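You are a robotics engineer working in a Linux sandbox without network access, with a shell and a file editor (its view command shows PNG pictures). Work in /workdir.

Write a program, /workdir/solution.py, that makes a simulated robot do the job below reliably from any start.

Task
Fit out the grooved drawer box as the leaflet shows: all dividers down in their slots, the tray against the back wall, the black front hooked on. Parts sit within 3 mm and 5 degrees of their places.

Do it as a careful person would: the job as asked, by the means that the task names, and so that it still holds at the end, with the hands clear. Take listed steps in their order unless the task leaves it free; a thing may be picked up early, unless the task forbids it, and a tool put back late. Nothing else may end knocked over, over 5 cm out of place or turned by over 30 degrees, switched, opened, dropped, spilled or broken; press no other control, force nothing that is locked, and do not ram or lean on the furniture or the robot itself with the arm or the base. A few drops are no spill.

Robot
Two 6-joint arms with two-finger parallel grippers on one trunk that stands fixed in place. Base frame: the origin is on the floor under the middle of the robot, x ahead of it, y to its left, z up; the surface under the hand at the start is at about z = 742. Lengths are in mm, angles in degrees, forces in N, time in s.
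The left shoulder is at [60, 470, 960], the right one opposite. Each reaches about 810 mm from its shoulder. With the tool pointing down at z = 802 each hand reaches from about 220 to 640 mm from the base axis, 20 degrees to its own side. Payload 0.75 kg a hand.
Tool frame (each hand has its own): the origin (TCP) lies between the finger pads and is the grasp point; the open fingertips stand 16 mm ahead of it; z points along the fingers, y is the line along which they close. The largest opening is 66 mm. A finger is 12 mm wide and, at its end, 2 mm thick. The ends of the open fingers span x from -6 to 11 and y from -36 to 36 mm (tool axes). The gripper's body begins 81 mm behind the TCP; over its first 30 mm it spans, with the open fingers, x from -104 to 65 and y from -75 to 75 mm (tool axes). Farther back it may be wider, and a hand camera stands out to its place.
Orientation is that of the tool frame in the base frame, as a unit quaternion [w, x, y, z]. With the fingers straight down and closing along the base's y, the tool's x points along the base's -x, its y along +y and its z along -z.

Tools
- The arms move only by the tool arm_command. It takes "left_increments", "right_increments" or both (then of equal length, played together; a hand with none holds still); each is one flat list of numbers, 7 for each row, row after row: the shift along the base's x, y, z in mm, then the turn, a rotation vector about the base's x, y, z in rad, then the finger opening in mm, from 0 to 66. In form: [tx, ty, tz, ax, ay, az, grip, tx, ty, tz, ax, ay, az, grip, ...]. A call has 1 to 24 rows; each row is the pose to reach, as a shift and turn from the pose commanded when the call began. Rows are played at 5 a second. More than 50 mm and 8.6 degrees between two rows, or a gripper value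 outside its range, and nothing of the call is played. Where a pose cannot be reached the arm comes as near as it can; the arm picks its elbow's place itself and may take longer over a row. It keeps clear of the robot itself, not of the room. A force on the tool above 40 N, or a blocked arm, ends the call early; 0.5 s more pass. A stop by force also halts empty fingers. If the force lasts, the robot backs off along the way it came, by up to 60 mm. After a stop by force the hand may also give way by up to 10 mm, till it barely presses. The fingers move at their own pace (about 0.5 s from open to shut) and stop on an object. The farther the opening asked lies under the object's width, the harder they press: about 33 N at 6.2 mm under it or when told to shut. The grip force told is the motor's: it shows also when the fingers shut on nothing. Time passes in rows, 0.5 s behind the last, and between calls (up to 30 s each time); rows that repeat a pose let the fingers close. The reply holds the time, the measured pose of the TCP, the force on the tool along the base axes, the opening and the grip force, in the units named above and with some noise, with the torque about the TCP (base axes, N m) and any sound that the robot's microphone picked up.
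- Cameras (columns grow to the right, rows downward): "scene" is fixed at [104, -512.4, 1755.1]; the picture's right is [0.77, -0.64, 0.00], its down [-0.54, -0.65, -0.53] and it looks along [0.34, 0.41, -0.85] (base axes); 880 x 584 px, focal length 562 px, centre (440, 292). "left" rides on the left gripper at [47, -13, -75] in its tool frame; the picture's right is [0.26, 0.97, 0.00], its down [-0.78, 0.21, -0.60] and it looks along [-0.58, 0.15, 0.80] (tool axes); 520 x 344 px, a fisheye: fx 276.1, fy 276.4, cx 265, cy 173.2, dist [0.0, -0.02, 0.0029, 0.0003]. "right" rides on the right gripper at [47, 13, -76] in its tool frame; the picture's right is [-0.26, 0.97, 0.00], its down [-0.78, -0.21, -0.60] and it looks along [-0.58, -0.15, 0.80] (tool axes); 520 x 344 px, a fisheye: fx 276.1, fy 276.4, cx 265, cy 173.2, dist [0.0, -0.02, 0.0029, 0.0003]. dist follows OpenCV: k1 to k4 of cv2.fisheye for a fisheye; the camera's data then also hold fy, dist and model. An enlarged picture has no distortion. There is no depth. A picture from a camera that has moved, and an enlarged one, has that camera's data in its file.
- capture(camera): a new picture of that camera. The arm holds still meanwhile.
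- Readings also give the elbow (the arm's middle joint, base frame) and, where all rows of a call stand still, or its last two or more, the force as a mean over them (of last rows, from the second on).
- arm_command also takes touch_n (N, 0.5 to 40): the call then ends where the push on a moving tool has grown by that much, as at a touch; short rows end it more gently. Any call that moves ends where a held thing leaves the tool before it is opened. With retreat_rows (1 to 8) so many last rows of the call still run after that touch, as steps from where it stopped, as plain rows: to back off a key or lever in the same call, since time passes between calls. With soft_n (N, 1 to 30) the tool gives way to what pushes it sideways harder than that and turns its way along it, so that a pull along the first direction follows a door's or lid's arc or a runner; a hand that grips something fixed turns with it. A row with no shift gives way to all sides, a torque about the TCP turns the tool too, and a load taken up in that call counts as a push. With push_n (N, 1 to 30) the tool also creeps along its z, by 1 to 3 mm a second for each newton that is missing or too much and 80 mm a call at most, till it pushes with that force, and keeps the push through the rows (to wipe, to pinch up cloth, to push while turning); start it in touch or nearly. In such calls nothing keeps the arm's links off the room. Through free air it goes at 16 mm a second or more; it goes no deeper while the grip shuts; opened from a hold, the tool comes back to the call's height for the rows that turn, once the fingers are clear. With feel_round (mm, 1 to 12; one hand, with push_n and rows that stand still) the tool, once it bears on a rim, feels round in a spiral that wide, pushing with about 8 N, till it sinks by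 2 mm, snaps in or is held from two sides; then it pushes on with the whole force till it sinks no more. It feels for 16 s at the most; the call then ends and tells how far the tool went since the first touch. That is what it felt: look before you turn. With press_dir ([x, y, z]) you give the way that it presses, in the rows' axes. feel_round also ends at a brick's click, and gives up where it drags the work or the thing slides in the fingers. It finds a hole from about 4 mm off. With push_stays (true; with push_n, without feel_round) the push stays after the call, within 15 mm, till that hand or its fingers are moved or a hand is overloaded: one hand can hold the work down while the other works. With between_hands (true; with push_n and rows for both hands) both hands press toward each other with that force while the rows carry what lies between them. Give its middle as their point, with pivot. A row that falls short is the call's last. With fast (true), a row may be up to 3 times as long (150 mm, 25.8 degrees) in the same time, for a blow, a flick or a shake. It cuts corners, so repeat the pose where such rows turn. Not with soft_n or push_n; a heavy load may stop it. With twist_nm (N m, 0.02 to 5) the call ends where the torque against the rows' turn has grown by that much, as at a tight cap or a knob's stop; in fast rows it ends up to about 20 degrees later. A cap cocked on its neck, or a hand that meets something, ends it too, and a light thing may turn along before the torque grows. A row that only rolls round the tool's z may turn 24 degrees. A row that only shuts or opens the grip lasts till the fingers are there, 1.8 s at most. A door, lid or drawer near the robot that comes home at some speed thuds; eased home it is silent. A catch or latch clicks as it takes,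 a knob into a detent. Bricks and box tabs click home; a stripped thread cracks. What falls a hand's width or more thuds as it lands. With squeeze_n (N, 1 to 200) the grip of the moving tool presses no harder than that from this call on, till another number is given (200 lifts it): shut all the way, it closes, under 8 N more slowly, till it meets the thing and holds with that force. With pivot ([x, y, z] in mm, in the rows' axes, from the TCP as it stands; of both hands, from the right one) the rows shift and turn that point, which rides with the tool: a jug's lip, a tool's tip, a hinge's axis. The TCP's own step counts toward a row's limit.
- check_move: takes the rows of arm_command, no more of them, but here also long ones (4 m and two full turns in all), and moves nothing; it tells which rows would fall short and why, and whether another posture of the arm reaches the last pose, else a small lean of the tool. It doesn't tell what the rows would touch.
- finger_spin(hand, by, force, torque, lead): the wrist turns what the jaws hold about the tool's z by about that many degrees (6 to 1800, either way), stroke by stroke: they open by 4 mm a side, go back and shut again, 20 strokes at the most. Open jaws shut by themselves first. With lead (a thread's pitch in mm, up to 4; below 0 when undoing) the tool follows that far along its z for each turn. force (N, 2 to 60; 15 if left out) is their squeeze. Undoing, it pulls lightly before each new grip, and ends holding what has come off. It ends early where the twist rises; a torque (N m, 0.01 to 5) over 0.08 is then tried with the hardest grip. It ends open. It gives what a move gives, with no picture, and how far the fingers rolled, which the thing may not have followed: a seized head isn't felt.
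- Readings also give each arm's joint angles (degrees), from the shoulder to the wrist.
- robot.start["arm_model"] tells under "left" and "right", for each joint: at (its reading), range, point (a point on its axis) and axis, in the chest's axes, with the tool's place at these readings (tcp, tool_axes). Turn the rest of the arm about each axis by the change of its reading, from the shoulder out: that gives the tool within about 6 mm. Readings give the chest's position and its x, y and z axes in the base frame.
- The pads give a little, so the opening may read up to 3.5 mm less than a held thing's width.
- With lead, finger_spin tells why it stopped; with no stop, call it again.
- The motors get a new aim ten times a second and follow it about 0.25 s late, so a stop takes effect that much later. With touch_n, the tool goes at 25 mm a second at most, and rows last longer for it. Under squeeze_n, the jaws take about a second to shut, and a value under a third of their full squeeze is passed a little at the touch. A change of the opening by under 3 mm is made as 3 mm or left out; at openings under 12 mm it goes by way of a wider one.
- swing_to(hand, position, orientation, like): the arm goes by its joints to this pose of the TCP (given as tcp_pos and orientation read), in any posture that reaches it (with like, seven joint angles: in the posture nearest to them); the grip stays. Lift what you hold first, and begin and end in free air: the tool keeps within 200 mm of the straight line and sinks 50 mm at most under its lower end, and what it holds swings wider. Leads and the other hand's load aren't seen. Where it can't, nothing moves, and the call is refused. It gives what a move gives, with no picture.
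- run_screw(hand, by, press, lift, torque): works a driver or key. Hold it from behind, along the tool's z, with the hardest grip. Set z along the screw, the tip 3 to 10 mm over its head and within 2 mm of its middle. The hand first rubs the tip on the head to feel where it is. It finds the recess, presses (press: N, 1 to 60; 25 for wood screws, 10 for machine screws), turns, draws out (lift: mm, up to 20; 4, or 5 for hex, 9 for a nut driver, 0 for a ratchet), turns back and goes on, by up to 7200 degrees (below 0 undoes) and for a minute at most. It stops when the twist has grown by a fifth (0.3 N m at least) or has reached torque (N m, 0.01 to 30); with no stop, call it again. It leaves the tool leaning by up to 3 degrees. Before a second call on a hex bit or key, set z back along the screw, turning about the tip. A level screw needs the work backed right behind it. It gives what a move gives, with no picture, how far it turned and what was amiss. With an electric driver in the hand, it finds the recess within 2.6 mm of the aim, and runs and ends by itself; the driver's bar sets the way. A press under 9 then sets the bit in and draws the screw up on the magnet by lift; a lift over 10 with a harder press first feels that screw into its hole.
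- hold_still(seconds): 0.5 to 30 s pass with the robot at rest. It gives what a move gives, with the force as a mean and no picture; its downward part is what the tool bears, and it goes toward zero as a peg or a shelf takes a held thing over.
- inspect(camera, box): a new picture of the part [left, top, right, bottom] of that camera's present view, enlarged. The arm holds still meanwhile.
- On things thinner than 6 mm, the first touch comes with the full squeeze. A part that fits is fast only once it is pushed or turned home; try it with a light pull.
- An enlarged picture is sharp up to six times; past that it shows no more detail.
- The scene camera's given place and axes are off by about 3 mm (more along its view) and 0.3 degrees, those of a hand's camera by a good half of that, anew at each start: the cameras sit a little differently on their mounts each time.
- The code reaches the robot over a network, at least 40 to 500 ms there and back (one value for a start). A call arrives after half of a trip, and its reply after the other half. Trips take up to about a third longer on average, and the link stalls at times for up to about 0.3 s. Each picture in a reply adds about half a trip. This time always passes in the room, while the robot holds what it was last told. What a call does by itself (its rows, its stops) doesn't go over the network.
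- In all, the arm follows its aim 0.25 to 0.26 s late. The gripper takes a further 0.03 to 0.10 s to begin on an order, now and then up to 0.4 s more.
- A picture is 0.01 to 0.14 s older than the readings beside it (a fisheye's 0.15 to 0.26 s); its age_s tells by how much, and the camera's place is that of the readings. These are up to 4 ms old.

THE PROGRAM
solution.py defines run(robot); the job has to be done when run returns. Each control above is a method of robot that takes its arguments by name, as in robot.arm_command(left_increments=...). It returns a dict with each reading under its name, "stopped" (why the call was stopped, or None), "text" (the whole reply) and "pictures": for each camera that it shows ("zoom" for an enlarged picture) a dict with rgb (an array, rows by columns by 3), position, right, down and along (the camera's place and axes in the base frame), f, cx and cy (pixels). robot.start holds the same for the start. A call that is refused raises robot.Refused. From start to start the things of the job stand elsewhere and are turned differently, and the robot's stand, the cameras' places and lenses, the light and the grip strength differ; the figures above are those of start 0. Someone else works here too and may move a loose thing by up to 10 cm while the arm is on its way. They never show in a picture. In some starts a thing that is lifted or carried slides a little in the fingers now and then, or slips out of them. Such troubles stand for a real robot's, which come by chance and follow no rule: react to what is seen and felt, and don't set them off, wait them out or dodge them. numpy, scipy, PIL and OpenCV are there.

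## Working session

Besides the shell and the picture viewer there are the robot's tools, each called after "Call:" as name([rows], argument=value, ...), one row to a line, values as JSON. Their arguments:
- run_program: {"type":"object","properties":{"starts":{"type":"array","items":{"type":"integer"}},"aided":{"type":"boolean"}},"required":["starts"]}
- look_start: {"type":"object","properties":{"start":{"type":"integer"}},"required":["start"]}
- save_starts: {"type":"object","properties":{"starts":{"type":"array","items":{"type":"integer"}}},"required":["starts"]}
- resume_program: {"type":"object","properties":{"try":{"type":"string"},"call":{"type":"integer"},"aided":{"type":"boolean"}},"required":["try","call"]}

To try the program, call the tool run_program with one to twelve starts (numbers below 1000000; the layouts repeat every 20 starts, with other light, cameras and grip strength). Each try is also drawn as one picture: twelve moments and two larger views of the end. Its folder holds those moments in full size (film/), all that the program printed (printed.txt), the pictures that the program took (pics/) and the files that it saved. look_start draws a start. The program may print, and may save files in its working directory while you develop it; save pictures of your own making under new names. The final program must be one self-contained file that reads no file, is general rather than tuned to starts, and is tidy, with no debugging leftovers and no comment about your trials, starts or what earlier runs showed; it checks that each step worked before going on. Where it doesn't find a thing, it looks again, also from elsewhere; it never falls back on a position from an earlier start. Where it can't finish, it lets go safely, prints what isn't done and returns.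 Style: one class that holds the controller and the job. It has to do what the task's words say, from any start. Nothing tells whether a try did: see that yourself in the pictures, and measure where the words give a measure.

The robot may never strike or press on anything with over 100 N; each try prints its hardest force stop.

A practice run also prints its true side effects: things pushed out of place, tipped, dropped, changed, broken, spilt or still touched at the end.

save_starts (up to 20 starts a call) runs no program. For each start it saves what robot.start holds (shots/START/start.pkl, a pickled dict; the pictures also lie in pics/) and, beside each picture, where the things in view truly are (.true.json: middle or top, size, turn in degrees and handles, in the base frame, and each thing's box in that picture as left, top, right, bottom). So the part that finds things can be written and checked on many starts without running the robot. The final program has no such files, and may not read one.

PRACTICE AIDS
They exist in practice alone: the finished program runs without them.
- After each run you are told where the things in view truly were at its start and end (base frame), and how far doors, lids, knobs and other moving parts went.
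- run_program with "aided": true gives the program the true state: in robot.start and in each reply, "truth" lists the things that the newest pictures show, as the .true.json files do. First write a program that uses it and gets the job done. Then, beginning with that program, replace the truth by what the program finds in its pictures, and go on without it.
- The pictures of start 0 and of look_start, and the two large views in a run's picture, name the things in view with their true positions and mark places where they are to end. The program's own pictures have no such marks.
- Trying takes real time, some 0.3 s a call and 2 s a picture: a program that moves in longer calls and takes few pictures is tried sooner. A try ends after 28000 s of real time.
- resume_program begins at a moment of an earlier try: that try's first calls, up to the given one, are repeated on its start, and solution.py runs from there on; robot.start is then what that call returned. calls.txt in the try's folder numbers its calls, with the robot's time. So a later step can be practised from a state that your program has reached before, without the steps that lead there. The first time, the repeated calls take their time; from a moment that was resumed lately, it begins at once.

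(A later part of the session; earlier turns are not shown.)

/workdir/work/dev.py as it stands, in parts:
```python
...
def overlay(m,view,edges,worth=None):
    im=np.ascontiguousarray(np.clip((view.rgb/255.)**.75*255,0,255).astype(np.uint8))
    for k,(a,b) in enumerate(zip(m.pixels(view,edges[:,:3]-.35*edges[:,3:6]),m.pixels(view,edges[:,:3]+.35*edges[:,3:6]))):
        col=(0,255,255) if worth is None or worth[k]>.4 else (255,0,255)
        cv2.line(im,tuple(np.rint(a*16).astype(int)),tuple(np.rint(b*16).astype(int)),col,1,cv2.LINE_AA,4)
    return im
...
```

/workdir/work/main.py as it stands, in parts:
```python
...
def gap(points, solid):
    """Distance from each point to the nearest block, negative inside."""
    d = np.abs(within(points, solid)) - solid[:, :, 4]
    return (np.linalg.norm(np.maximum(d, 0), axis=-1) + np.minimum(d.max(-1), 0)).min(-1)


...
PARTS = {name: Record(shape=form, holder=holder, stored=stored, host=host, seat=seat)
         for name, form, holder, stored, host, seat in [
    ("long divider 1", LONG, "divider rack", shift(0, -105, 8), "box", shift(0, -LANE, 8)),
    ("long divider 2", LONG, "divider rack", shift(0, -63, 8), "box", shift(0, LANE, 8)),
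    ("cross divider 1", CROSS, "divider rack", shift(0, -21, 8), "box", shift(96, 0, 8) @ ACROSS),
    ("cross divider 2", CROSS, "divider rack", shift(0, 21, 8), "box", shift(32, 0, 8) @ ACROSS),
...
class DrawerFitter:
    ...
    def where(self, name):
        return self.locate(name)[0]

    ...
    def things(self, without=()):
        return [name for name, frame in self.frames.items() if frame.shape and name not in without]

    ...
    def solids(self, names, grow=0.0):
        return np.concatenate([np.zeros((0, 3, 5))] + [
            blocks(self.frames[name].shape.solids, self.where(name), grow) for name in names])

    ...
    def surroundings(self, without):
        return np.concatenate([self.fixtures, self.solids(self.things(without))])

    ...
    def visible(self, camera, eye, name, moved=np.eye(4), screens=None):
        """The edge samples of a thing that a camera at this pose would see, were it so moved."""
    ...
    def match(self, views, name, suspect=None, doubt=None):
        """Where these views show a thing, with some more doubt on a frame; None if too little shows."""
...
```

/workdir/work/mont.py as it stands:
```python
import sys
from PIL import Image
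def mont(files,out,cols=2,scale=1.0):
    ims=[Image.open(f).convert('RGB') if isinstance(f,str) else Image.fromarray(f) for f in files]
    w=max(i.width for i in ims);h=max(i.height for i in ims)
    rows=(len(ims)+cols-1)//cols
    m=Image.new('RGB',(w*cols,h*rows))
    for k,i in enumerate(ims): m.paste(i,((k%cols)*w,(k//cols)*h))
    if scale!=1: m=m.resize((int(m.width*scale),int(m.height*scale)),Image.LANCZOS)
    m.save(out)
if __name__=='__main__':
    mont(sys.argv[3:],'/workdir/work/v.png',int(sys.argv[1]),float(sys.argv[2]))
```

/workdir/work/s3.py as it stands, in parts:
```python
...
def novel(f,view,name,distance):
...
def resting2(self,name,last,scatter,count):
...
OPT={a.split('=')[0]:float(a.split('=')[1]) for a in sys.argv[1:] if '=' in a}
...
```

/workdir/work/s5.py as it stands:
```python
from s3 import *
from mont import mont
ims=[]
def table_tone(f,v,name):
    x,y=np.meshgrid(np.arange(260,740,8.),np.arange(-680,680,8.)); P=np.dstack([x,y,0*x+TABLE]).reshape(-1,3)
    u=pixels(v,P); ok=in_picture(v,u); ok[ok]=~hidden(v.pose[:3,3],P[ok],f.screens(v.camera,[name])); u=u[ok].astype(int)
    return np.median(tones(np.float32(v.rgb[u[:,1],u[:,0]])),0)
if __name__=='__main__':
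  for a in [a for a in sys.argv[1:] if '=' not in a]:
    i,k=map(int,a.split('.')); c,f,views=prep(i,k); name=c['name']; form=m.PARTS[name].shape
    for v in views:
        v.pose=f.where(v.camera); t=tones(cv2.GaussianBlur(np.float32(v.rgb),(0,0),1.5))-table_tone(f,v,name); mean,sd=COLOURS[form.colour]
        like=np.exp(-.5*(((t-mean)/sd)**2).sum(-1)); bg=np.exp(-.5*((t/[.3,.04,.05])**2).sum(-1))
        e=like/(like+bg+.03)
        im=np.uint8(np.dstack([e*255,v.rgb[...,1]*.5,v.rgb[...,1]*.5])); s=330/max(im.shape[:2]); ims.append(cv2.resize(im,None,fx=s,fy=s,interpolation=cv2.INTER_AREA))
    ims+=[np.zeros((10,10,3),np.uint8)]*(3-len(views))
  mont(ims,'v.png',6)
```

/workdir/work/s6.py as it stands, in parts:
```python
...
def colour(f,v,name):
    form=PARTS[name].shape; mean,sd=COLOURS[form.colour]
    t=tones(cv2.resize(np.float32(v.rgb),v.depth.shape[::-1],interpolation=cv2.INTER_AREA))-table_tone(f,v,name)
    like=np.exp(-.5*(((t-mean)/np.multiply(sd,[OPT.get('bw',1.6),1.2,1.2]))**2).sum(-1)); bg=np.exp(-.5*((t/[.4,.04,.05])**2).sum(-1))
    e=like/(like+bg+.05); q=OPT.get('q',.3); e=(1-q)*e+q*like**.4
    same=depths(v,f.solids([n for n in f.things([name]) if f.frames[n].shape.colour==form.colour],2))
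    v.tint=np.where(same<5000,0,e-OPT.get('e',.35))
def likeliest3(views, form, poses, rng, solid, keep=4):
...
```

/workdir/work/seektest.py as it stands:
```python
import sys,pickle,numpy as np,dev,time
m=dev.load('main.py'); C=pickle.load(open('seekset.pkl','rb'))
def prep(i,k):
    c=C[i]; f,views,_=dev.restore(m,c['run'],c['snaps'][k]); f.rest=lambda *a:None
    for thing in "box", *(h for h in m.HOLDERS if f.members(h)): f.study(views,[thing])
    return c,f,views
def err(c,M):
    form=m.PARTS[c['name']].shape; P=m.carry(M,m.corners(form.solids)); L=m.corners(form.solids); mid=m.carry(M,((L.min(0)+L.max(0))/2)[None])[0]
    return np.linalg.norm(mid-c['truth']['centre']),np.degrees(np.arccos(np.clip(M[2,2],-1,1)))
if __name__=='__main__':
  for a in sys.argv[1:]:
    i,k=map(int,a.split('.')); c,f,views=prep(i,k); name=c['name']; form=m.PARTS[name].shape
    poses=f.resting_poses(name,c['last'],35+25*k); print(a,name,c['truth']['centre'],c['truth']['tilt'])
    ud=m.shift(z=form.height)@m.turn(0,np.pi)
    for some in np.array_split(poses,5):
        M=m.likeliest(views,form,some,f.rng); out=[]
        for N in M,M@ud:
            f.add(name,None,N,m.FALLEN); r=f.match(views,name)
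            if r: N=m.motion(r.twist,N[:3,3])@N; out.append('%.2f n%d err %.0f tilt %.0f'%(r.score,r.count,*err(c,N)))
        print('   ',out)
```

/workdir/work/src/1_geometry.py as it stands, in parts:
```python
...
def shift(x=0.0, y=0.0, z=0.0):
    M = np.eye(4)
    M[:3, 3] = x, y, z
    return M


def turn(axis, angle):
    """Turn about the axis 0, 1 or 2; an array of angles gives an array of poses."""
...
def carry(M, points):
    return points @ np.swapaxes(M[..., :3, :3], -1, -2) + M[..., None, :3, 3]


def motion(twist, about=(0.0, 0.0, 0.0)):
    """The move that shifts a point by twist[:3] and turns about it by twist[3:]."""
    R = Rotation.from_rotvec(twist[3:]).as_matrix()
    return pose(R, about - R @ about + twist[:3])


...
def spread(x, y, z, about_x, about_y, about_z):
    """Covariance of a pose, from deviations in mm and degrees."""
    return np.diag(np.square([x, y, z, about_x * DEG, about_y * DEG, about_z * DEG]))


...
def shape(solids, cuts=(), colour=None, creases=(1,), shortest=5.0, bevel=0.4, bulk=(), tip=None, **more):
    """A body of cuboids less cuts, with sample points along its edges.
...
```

```bash
cd /workdir/work; cat > s7.py <<'E'
from s6 import *
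from mont import mont
ims=[]
for a in [a for a in sys.argv[1:] if '=' not in a]:
    i,k=map(int,a.split('.')); c,f,views=prep(i,k); name=c['name']; form=m.PARTS[name].shape; T=c['truth']; out=[]
    for yaw,sign in product((0,180),(1,-1)):
        N=shift(*T['centre'])@turn(2,(T['yaw']+yaw)*DEG)@turn(0,sign*T['tilt']*DEG)@shift(z=-form.height/2)
        f.add(name,None,N,m.spread(6,5,5,3,1,1)); r=f.match(views,name)
        if r:
            N=m.motion(r.twist,N[:3,3])@N; out.append((r.score,N)); print(a,'%.2f n%d'%(r.score,r.count),'e%.0f t%.0f'%err(c,N),(N@shift(z=form.height/2))[:3,3],'room %.1f'%gap(carry(N,form.edges[:,:3]),f.surroundings([name])).min())
    N=max(out,key=lambda o:o[0])[1]; f.add(name,None,N,m.FALLEN)
    poses=resting2(f,name,c['last'],45+25*k,6000); mid=np.array([[-form.solids[0,0,1],0,0],[form.solids[0,0,1],0,form.height],[form.solids[0,0,1],0,0],[-form.solids[0,0,1],0,form.height]])
    d=np.linalg.norm(carry(poses,mid)[:,:,None]-carry(N,mid)[None,None],axis=-1).min(2).max(1); print('   nearest samples',np.sort(d)[:8].round(0))
    for v in views: novel(f,v,name,np.linalg.norm(poses[:,:3,3].mean(0)-f.where(v.camera)[:3,3])); colour(f,v,name)
    for v in views:
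        v.rgb=np.uint8((v.rgb/255.)**.7*255); v.rgb[v.ridge2>0]=(255,0,0)
        im=dev.overlay(m,v,f.visible(v.camera,v.pose,name)); s=620/max(im.shape[:2]); ims.append(cv2.resize(im,None,fx=s,fy=s,interpolation=cv2.INTER_AREA))
mont(ims,'v.png',3)
E
python3 s7.py 31.0 31.1 21.0
```

```text
31.0 0.47 n252 e4 t130 [423.62 172.47 756.  ] room -0.6
31.0 0.27 n248 e11 t128 [425.14 172.86 765.46] room -7.2
31.0 0.28 n258 e11 t128 [425.16 172.95 765.77] room -7.2
31.0 0.55 n251 e4 t132 [424.04 172.97 755.79] room -0.9
   nearest samples [15. 18. 19. 20. 21. 21. 21. 21.]
31.1 0.44 n170 e6 t128 [418.57 169.84 758.69] room 0.5
31.1 0.46 n135 e8 t133 [423.52 167.7  756.08] room -4.7
31.1 0.46 n140 e8 t133 [423.58 167.71 755.77] room -4.6
31.1 0.43 n161 e8 t129 [418.63 170.33 761.39] room 1.5
   nearest samples [23. 24. 25. 27. 28. 28. 28. 29.]
21.0 0.57 n66 e5 t75 [ 524.25 -189.19  745.71] room -2.3
21.0 0.70 n70 e6 t71 [ 523.48 -189.23  747.58] room 0.0
21.0 0.68 n70 e6 t71 [ 523.49 -189.23  747.55] room -0.0
21.0 0.53 n52 e6 t73 [ 523.94 -189.03  745.75] room -2.0
   nearest samples [10. 12. 16. 21. 21. 22. 23. 25.]
```

View /workdir/work/v.png

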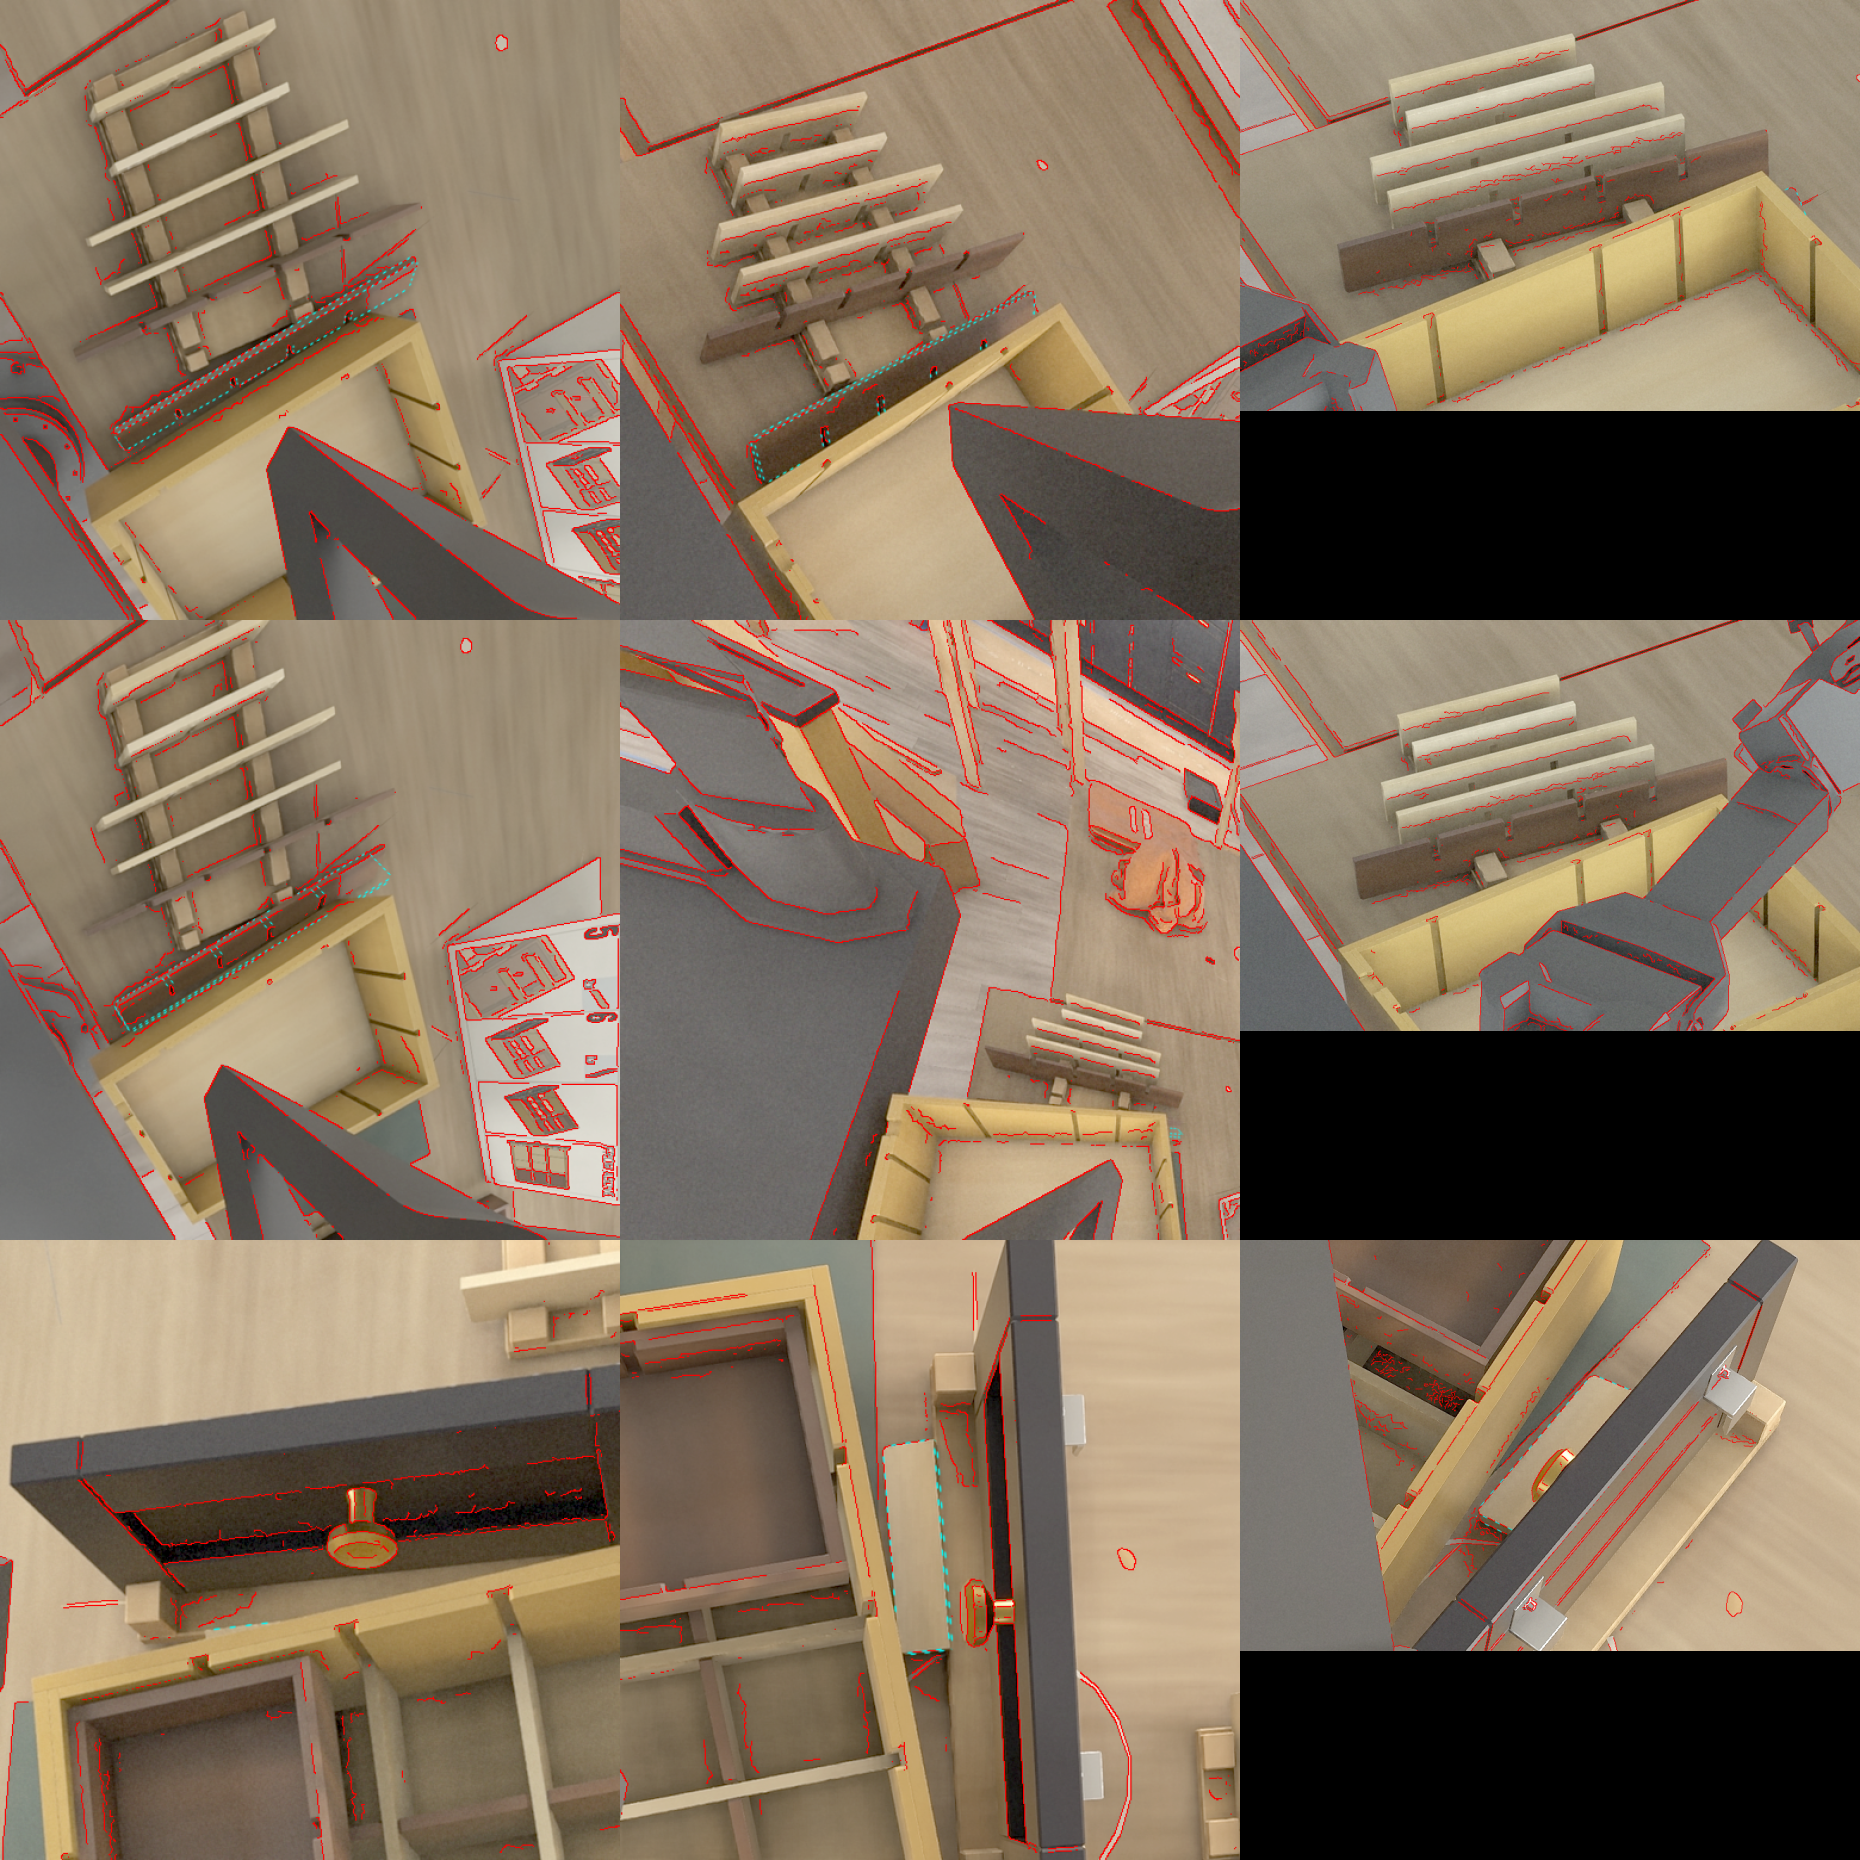

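```bash
cd /workdir/work; cat > s8.py <<'E'
from s6 import *
SETS=[dict(x.split('=') for x in a.split(',') if x!='-') for a in sys.argv[1].split('/')]
ids="11.0 11.1 11.2 31.0 31.1 21.0 21.1 21.2 21.3 10.0 10.2 10.3 36.0 22.0 46.0 27.0 4.0 8.0".split()
res={}
for a in ids:
    i,k=map(int,a.split('.')); c,f,views=prep(i,k); name=c['name']; form=m.PARTS[name].shape; around=f.surroundings([name]); others=f.solids(f.things([name]))
    for si,S in enumerate(SETS):
        OPT.clear(); OPT.update({k:float(v) for k,v in S.items()}); n=0
        for seed in range(3):
            f.rng=np.random.default_rng(seed); poses=resting2(f,name,c['last'],45+OPT.get('sc',20)*k,int(OPT.get('n',6000)))
            if not seed:
                for v in views: novel(f,v,name,np.linalg.norm(poses[:,:3,3].mean(0)-f.where(v.camera)[:3,3])); colour(f,v,name)
            near=around[np.array([gap(poses[::40,:3,3],b[None]).min()<form.solids[0,0,1]+30 for b in around])]
            best=likeliest3(views,form,poses,f.rng,near,3)
            n+=any(e<16 and min(abs(t-c['truth']['tilt']),abs(180-t-c['truth']['tilt']))<20 for e,t in (err(c,M) for M in best))
        res.setdefault(si,[]).append(n)
for si,S in enumerate(SETS): print(S,''.join(map(str,res[si])),sum(res[si]))
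E
sed -i 's/^OPT={.*/OPT={a.split("=")[0]:float(a.split("=")[1]) for a in sys.argv[1:] if a.count("=")==1 and "\/" not in a}/' s3.py
(timeout 570 python3 s8.py -/c=0,b=.2/t0=5 > o1 2>&1 &  timeout 570 python3 s8.py l=1.4/l=.35/t0=10 > o2 2>&1; wait); cat o1 o2
```

```text
{} 333001213330333333 40
{'c': '0', 'b': '.2'} 333001223333333333 44
{'t0': '5'} 333002103331333333 40
{'l': '1.4'} 323002002300333333 33
{'l': '.35'} 333000123333332332 40
{'t0': '10'} 333002013331333333 40
```

```bash
cd /workdir/work; (timeout 570 python3 s8.py c=0,b=.2,bw=2.5/c=0,b=.3/c=0,b=.2,ph=.15 > o1 2>&1 &  timeout 570 python3 s8.py c=0,b=.2,e=.25/c=0,b=.12,l=.5/c=0,b=.2,p=1 > o2 2>&1; wait); cat o1 o2
```

```text
{'c': '0', 'b': '.2', 'bw': '2.5'} 333002223333333333 45
{'c': '0', 'b': '.3'} 333003333332333333 47
{'c': '0', 'b': '.2', 'ph': '.15'} 333001213332333333 42
{'c': '0', 'b': '.2', 'e': '.25'} 333001213333333333 43
{'c': '0', 'b': '.12', 'l': '.5'} 333000003332333333 38
{'c': '0', 'b': '.2', 'p': '1'} 333000103332332333 38
```

```bash
cd /workdir/work; cat > s9.py <<'E'
from s6 import *
from mont import mont
OPT.update(c=0,b=.3,bw=2.2)
c,f,views=prep(31,0); name=c['name']; form=m.PARTS[name].shape; around=f.surroundings([name]); T=c['truth']
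N=shift(424,173,755.8)@turn(2,np.pi)@turn(0,-132*DEG)@shift(z=-21)
poses=resting2(f,name,c['last'],45,6000)
for v in views: novel(f,v,name,np.linalg.norm(poses[:,:3,3].mean(0)-f.where(v.camera)[:3,3])); colour(f,v,name)
for P in (np.array([N]*10),poses):
    for M in likeliest3(views,form,P,f.rng,around,3): print((M@shift(z=21))[:3,3],'e%.0f t%.0f'%err(c,M),'room %.1f'%gap(carry(M,form.edges[:,:3]),around).min())
    print()
mont([cv2.resize(np.uint8(np.dstack([np.clip(v.tint+.35,0,1)*255,v.depth.clip(0,1000)/4,v.depth*0])),None,fx=4,fy=4,interpolation=0) for v in views],'v.png',3)
E
python3 s9.py
```

```text
[411.21 167.76 770.54] e19 t124 room -2.9
[422.46 171.99 755.99] e3 t129 room -2.7
[413.57 168.17 769.62] e17 t122 room -2.9

[417.52 188.72 770.12] e20 t161 room -3.5
[412.17 191.29 778.14] e29 t161 room -2.3
[416.95 184.49 758.4 ] e11 t20 room -2.8
```

View /workdir/work/v.png

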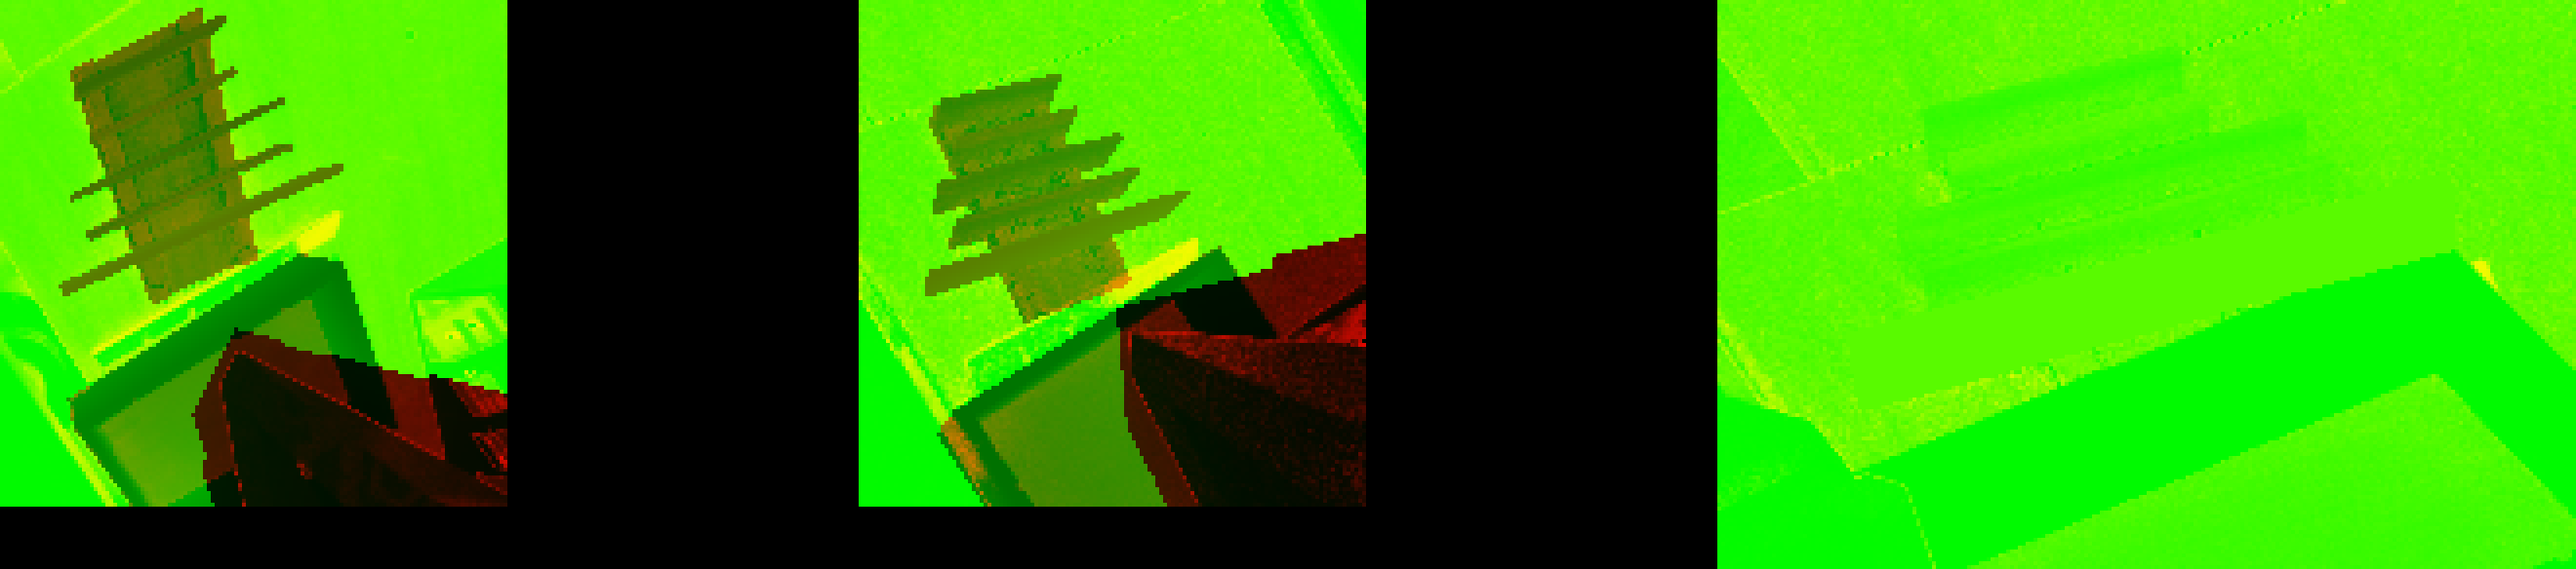

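```bash
cd /workdir/work; ls; wc -l src/*; cat dev.py | head -120
```

```text
X16.pkl
X3.pkl
__pycache__
a1.py
a2.py
a3.py
a4.py
a5.py
a6.py
a7.py
bands.npy
c1.py
c2.py
cal16.pkl
cal3.pkl
cam.py
cases.py
chk.py
chk2.py
crop.py
dev.py
dig.sh
drops.py
e1.py
e2.py
e3.py
e4.py
e5.py
e6.py
e7.py
e8.py
e9.py
ed.py
exp.py
ff.py
fits
fits.py
g1.py
g2.py
g3.py
g4.py
g5.py
g6.py
hist.py
hv.py
j1.py
j2.py
j3.py
kin.py
lay.py
m0.png
m1.png
m2.png
m3.png
m4.png
main.py
main_024.py
main_030.py
mont.py
moved.py
n1.py
o1
o2
off
p1.py
p2.py
p3.py
p4.py
plot.py
pv.py
q1.py
q2.py
q3.py
reach.py
s1.py
s2.py
s3.py
s4.py
s5.py
s6.py
s7.py
s8.py
s9.py
sagfit.py
seekset.pkl
seekset.py
seektest.py
seekview.py
seg.sh
shots
sol_dev.py
sol_drop.py
sol_drop2.py
sol_drop3.py
sol_res.py
sol_survey.py
sol_x1.py
src
src_018
src_022
src_023
src_026
src_030
src_035
t1.py
t2.py
t3.py
t4.py
t5.py
t6.py
t7.py
t8.py
tape.py
tr.py
unused.py
v.png
v16.png
v3.png
vis.py
   188 src/1_geometry.py
   280 src/2_things.py
   259 src/3_pictures.py
   177 src/4_state.py
   187 src/5_motion.py
   407 src/6_look.py
   267 src/7a_plan.py
   349 src/7b_job.py
    55 src/8_end.py
  2169 total
"""Development harness: builds main.py from src/, logs calls, draws fits."""
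import glob, os, pickle, sys, time, json, zlib
import numpy as np, cv2
np.set_printoptions(precision=2,suppress=True,linewidth=220)
def build(dst='/workdir/work/main.py'):
    open(dst,'w').write(''.join(open(f).read() for f in sorted(glob.glob('/workdir/work/src/*.py'))))
def load(path):
    import importlib.util
    spec=importlib.util.spec_from_file_location('main',path); m=importlib.util.module_from_spec(spec); sys.modules['main']=m; spec.loader.exec_module(m); return m
class Tap:
    """wraps the robot: keeps truth away from the program, records the replies"""
    def __init__(s,robot,n=0):
        s._r=robot; s.Refused=robot.Refused; s.truth=[]; s.n=n; s.f=open('calls.pkl','wb'); s.last={}
        s.start=s._take('start',{'base':n},robot.start)
    def _take(s,name,kw,r):
        r=dict(r); 
        for t in r.get('truth') or []: pass
        if r.get('truth'): s.truth=r['truth']+[t for t in s.truth if t['centre'] not in [x['centre'] for x in r['truth']]][:20]
        if 'clock' in r: s.last=r
        small=dict(r); small['pictures']={k:{**p,'rgb':p['rgb'] if name=='start' else None} for k,p in (r.get('pictures') or {}).items()}
        pickle.dump((name,kw,small),s.f); s.f.flush()
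        if r.get('stopped'): log('STOPPED',s.n,name,r['stopped'])
        return r
    def __getattr__(s,name):
        def call(**kw):
            s.n+=1
            try: r=getattr(s._r,name)(**kw)
            except s.Refused as e:
                pickle.dump((name,kw,str(e)),s.f); log('REFUSED',s.n,name,e); raise
            return s._take(name,kw,r)
        return call
LOG=None
def log(*a):
    global LOG
    if LOG is None: LOG=open('log.txt','w')
    print(*a,file=LOG,flush=True)
def overlay(m,view,edges,worth=None):
    im=np.ascontiguousarray(np.clip((view.rgb/255.)**.75*255,0,255).astype(np.uint8))
    for k,(a,b) in enumerate(zip(m.pixels(view,edges[:,:3]-.35*edges[:,3:6]),m.pixels(view,edges[:,:3]+.35*edges[:,3:6]))):
        col=(0,255,255) if worth is None or worth[k]>.4 else (255,0,255)
        cv2.line(im,tuple(np.rint(a*16).astype(int)),tuple(np.rint(b*16).astype(int)),col,1,cv2.LINE_AA,4)
    return im
def instrument(m,save=True):
    F=m.DrawerFitter; os.makedirs('fits',exist_ok=True)
    def wrap(name,after=None,before=None):
        if not hasattr(F,name): return
        old=getattr(F,name)
        def new(self,*a,**k):
            if before: before(self,*a,**k)
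            t=time.process_time(); r=old(self,*a,**k)
            if after: after(self,r,time.process_time()-t,*a,**k)
            return r
        setattr(F,name,new)
    def photo(self,r,t,camera,points):
        if r: r.n=self.robot.n; r.drawn=[]
    wrap('photograph',photo)
    def match(self,r,t,views,name,suspect=None,doubt=None):
        if not views: return
        tag=' '.join(f'#{v.n}{v.camera[0]}' for v in (r.views if r else views))
        if r is None: log(f'    {tag} {name}: hidden'); return
        M=self.where(name); R=M[:3,:3]
        log(f'    {tag} {name}{"" if doubt is None else " wide" if suspect==name else " arm"}: {r.score:.2f} n{r.count} d{(r.twist[:3]@R).round(1)}{np.degrees(r.twist[3:]@R).round(1)}')
        if save:
            mv=m.motion(r.twist,M[:3,3])
            for view,e in self.sights(r.views,name,mv):
                e=m.carry_edges(mv,e); w=m.edge_offsets(view,e,1.0)[1]
                pickle.dump((view.n,name,m.pixels(view,e[:,:3]-.35*e[:,3:6]).astype(np.float32),m.pixels(view,e[:,:3]+.35*e[:,3:6]).astype(np.float32),w.astype(np.float16),r.score,view.pose,mv@M),open('fits/all.pkl','ab'))
    def snap(self,views,names):
        views=list(filter(None,views))
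        if save:
            fr={k:{**vars(v),'shape':None} for k,v in self.frames.items()}
            pickle.dump(dict(frames=fr,cov=self.cov.astype(np.float64),arms=self.arms,done=list(self.done),fixtures=self.fixtures,mat=self.nearest,fallen=self.fallen,views=[(v.n,v.camera,v.f,v.centre) for v in views],names=names),open(f'fits/s{views[0].n if views else 0}.pkl','wb'))
    wrap('study',before=snap)
    wrap('match',match)
    def brief(a): return ' '.join(x if isinstance(x,str) else str(x[:3,3].round(0)) if getattr(x,'shape',0)==(4,4) else f'{len(x)} to {x[-1][:2,3].round(0)} {np.degrees(np.arctan2(x[-1][1,0],x[-1][0,0])):.0f}' if isinstance(x,list) and x and getattr(x[0],'shape',0)==(4,4) else str(x)[:40] for x in a)
    for name in ('travel','watch','find','pick','insert','drag','anchor','place','seek','hand_over','calibrate','review','hover','pass_level','make_room','nudge'):
        wrap(name,before=lambda self,*a,_n=name,**k:log(f'[{self.robot.n} t{self.robot.last.get("clock",0):.0f}] {_n}',brief(a)),
             after=(lambda self,r,t,*a,_n=name,**k:log(f'   {_n} ->',r if isinstance(r,(bool,str,np.bool_,type(None))) else '',f'{t:.1f}s')) if name in ('pick','insert','drag','hand_over') else None)
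    def sk(self,r,t,name):
        M=self.where(name); c=(M@m.shift(z=m.PARTS[name].shape.height/2))[:3,3]
        T=min(self.robot.truth or [dict(centre=[0,0,0])],key=lambda x:np.linalg.norm(x['centre']-c))
        log('   seek ->',self.frames[name].parent,self.fallen,c.round(0),f'tilt {np.degrees(np.arccos(M[2,2])):.0f} truth',T.get('name'),T['centre'],T.get('tilt'),f'{t:.1f}s')
    wrap('seek',sk)
    wrap('bearing',lambda self,r,t,name:log('   bearing',r[0],'tip',(r[1]@m.FINGERTIP)[:3,3].round(0),'z',r[1][:3,2].round(2),'slide',r[2].round(0),f'{t:.1f}s'))
    wrap('any_grip',lambda self,r,t,name,*a:a or log('   any_grip None') if a or not r else log(f'   any_grip {r.hand} cost {r.cost:.1f} tip',(r.grip@m.FINGERTIP)[:3,3].round(0),'z',r.grip[:3,2].round(2),'w',r.hold.thickness,f'{t:.1f}s'))
    wrap('meeting',lambda self,r,t,name,g:log('   meeting at',r[0][:3,3].round(0),'tip',(r[2]@m.FINGERTIP)[:3,3].round(0),'z',r[2][:3,2].round(2),'w',r[1].thickness,'tools',(r[0]@m.inverse(self.frames[name].local))[:3,2].round(2),(r[0]@r[2])[:3,2].round(2),f'{t:.1f}s'))
    wrap('weigh_side',lambda self,r,t,views,name:log(f'      side {name} {self.frames[name].side:.1f}'))
    def rt(self,r,t,hand,goal):
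        if r[0]>5:
            T=np.array([self.frames[hand+' base'].local@m.forward(hand,q+self.frames[hand+' joints'].local) for q in r[1]]); g=self.clearance(hand,T,self.obstacles(hand))
            log(f'      route lack {r[0]:.0f} rows {len(r[1])} gaps {g[0]:.0f} {g.min():.0f}@{g.argmin()} {g[-1]:.0f}')
    wrap('route',rt)
    def settle(self,r,t,hand,goal,*a,**k):
        d=m.difference(self.where(hand),goal); log(f'    [{self.robot.n}] settle {r} {d[:3].round(1)} {np.degrees(d[3:]).round(2)} F{self.robot.last[hand+"_ft_force"]}')
    wrap('settle',settle)
    wrap('jaws',lambda self,r,t,hand,o:o<10 and log(f'    [{self.robot.n}] jaws {hand} {r} {self.robot.last[hand+"_grip_force"]}N'))
    def offs(self,r,t,name,hand,*a,**k):
        P=m.PARTS[name]; D=m.inverse(self.where(P.host)@P.seat)@self.where(name); r=self.ends(name)
        g=(m.inverse(self.where(name))@self.where(hand)@m.FINGERTIP)
        log(f'    [{self.robot.n}] ends {name} {r[0].round(1)} {r[1].round(1)} roll {np.degrees(D[2,1]):.1f} grip {g[:3,3].round(1)} p{np.degrees(np.arcsin(g[0,2])):.1f} r{np.degrees(g[1,2]):.1f} y{np.degrees(g[1,0]):.1f} F{self.robot.last[hand+"_ft_force"]}')
    wrap('observe',offs)
    def fol(self,r,t,paths,learn=True,pause=True):
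        if not pause:
            h=list(paths)[0]; e=self.ends(self.held(h)); log(f'      [{self.robot.n}] run-up {e[0].round(1)} {e[1].round(1)}')
    wrap('follow',fol)
    def pre(self,name,hand,touched=False):
        if touched: e=self.ends(name); log(f'      [{self.robot.n}] read {e[0].round(1)} {e[1].round(1)}')
    wrap('observe',before=pre)
def state(m,f):
    for n in f.things():
        M=f.where(n); log(f'  {n}: {M[:3,3].round(1)} yaw {np.degrees(np.arctan2(M[1,0],M[0,0])):.1f} tilt {np.degrees(np.arccos(min(1,M[2,2]))):.1f} in {f.frames[n].parent} side {f.frames[n].side:.0f}')
    for h in m.HANDS: log(' ',h,'offsets',np.degrees(f.frames[h+' joints'].local),'sag',np.degrees(f.arms[h].sag),'fric',np.degrees(f.arms[h].friction))
    log('  mat',f.nearest,'leaflet',(-f.fixtures[-2][:,3]@f.fixtures[-2][:,:3]-100*f.fixtures[-2][0,:3]).round(0),f.fixtures[-2][:,4])
def start(robot,path='/workdir/work/main.py'):
    import shutil; shutil.copy(path,'main.py')
    m=load('main.py'); instrument(m); f=m.DrawerFitter(Tap(robot)); return m,f
def restore(m,run,n):
    """a fitter in the state of snapshot n of a run, with that look's views"""
    import tape; from PIL import Image; from types import SimpleNamespace as R
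    run=tape.rundir(run); calls,F=tape.files(run); S=pickle.load(open(f'{run}/fits/s{n}.pkl','rb'))
```

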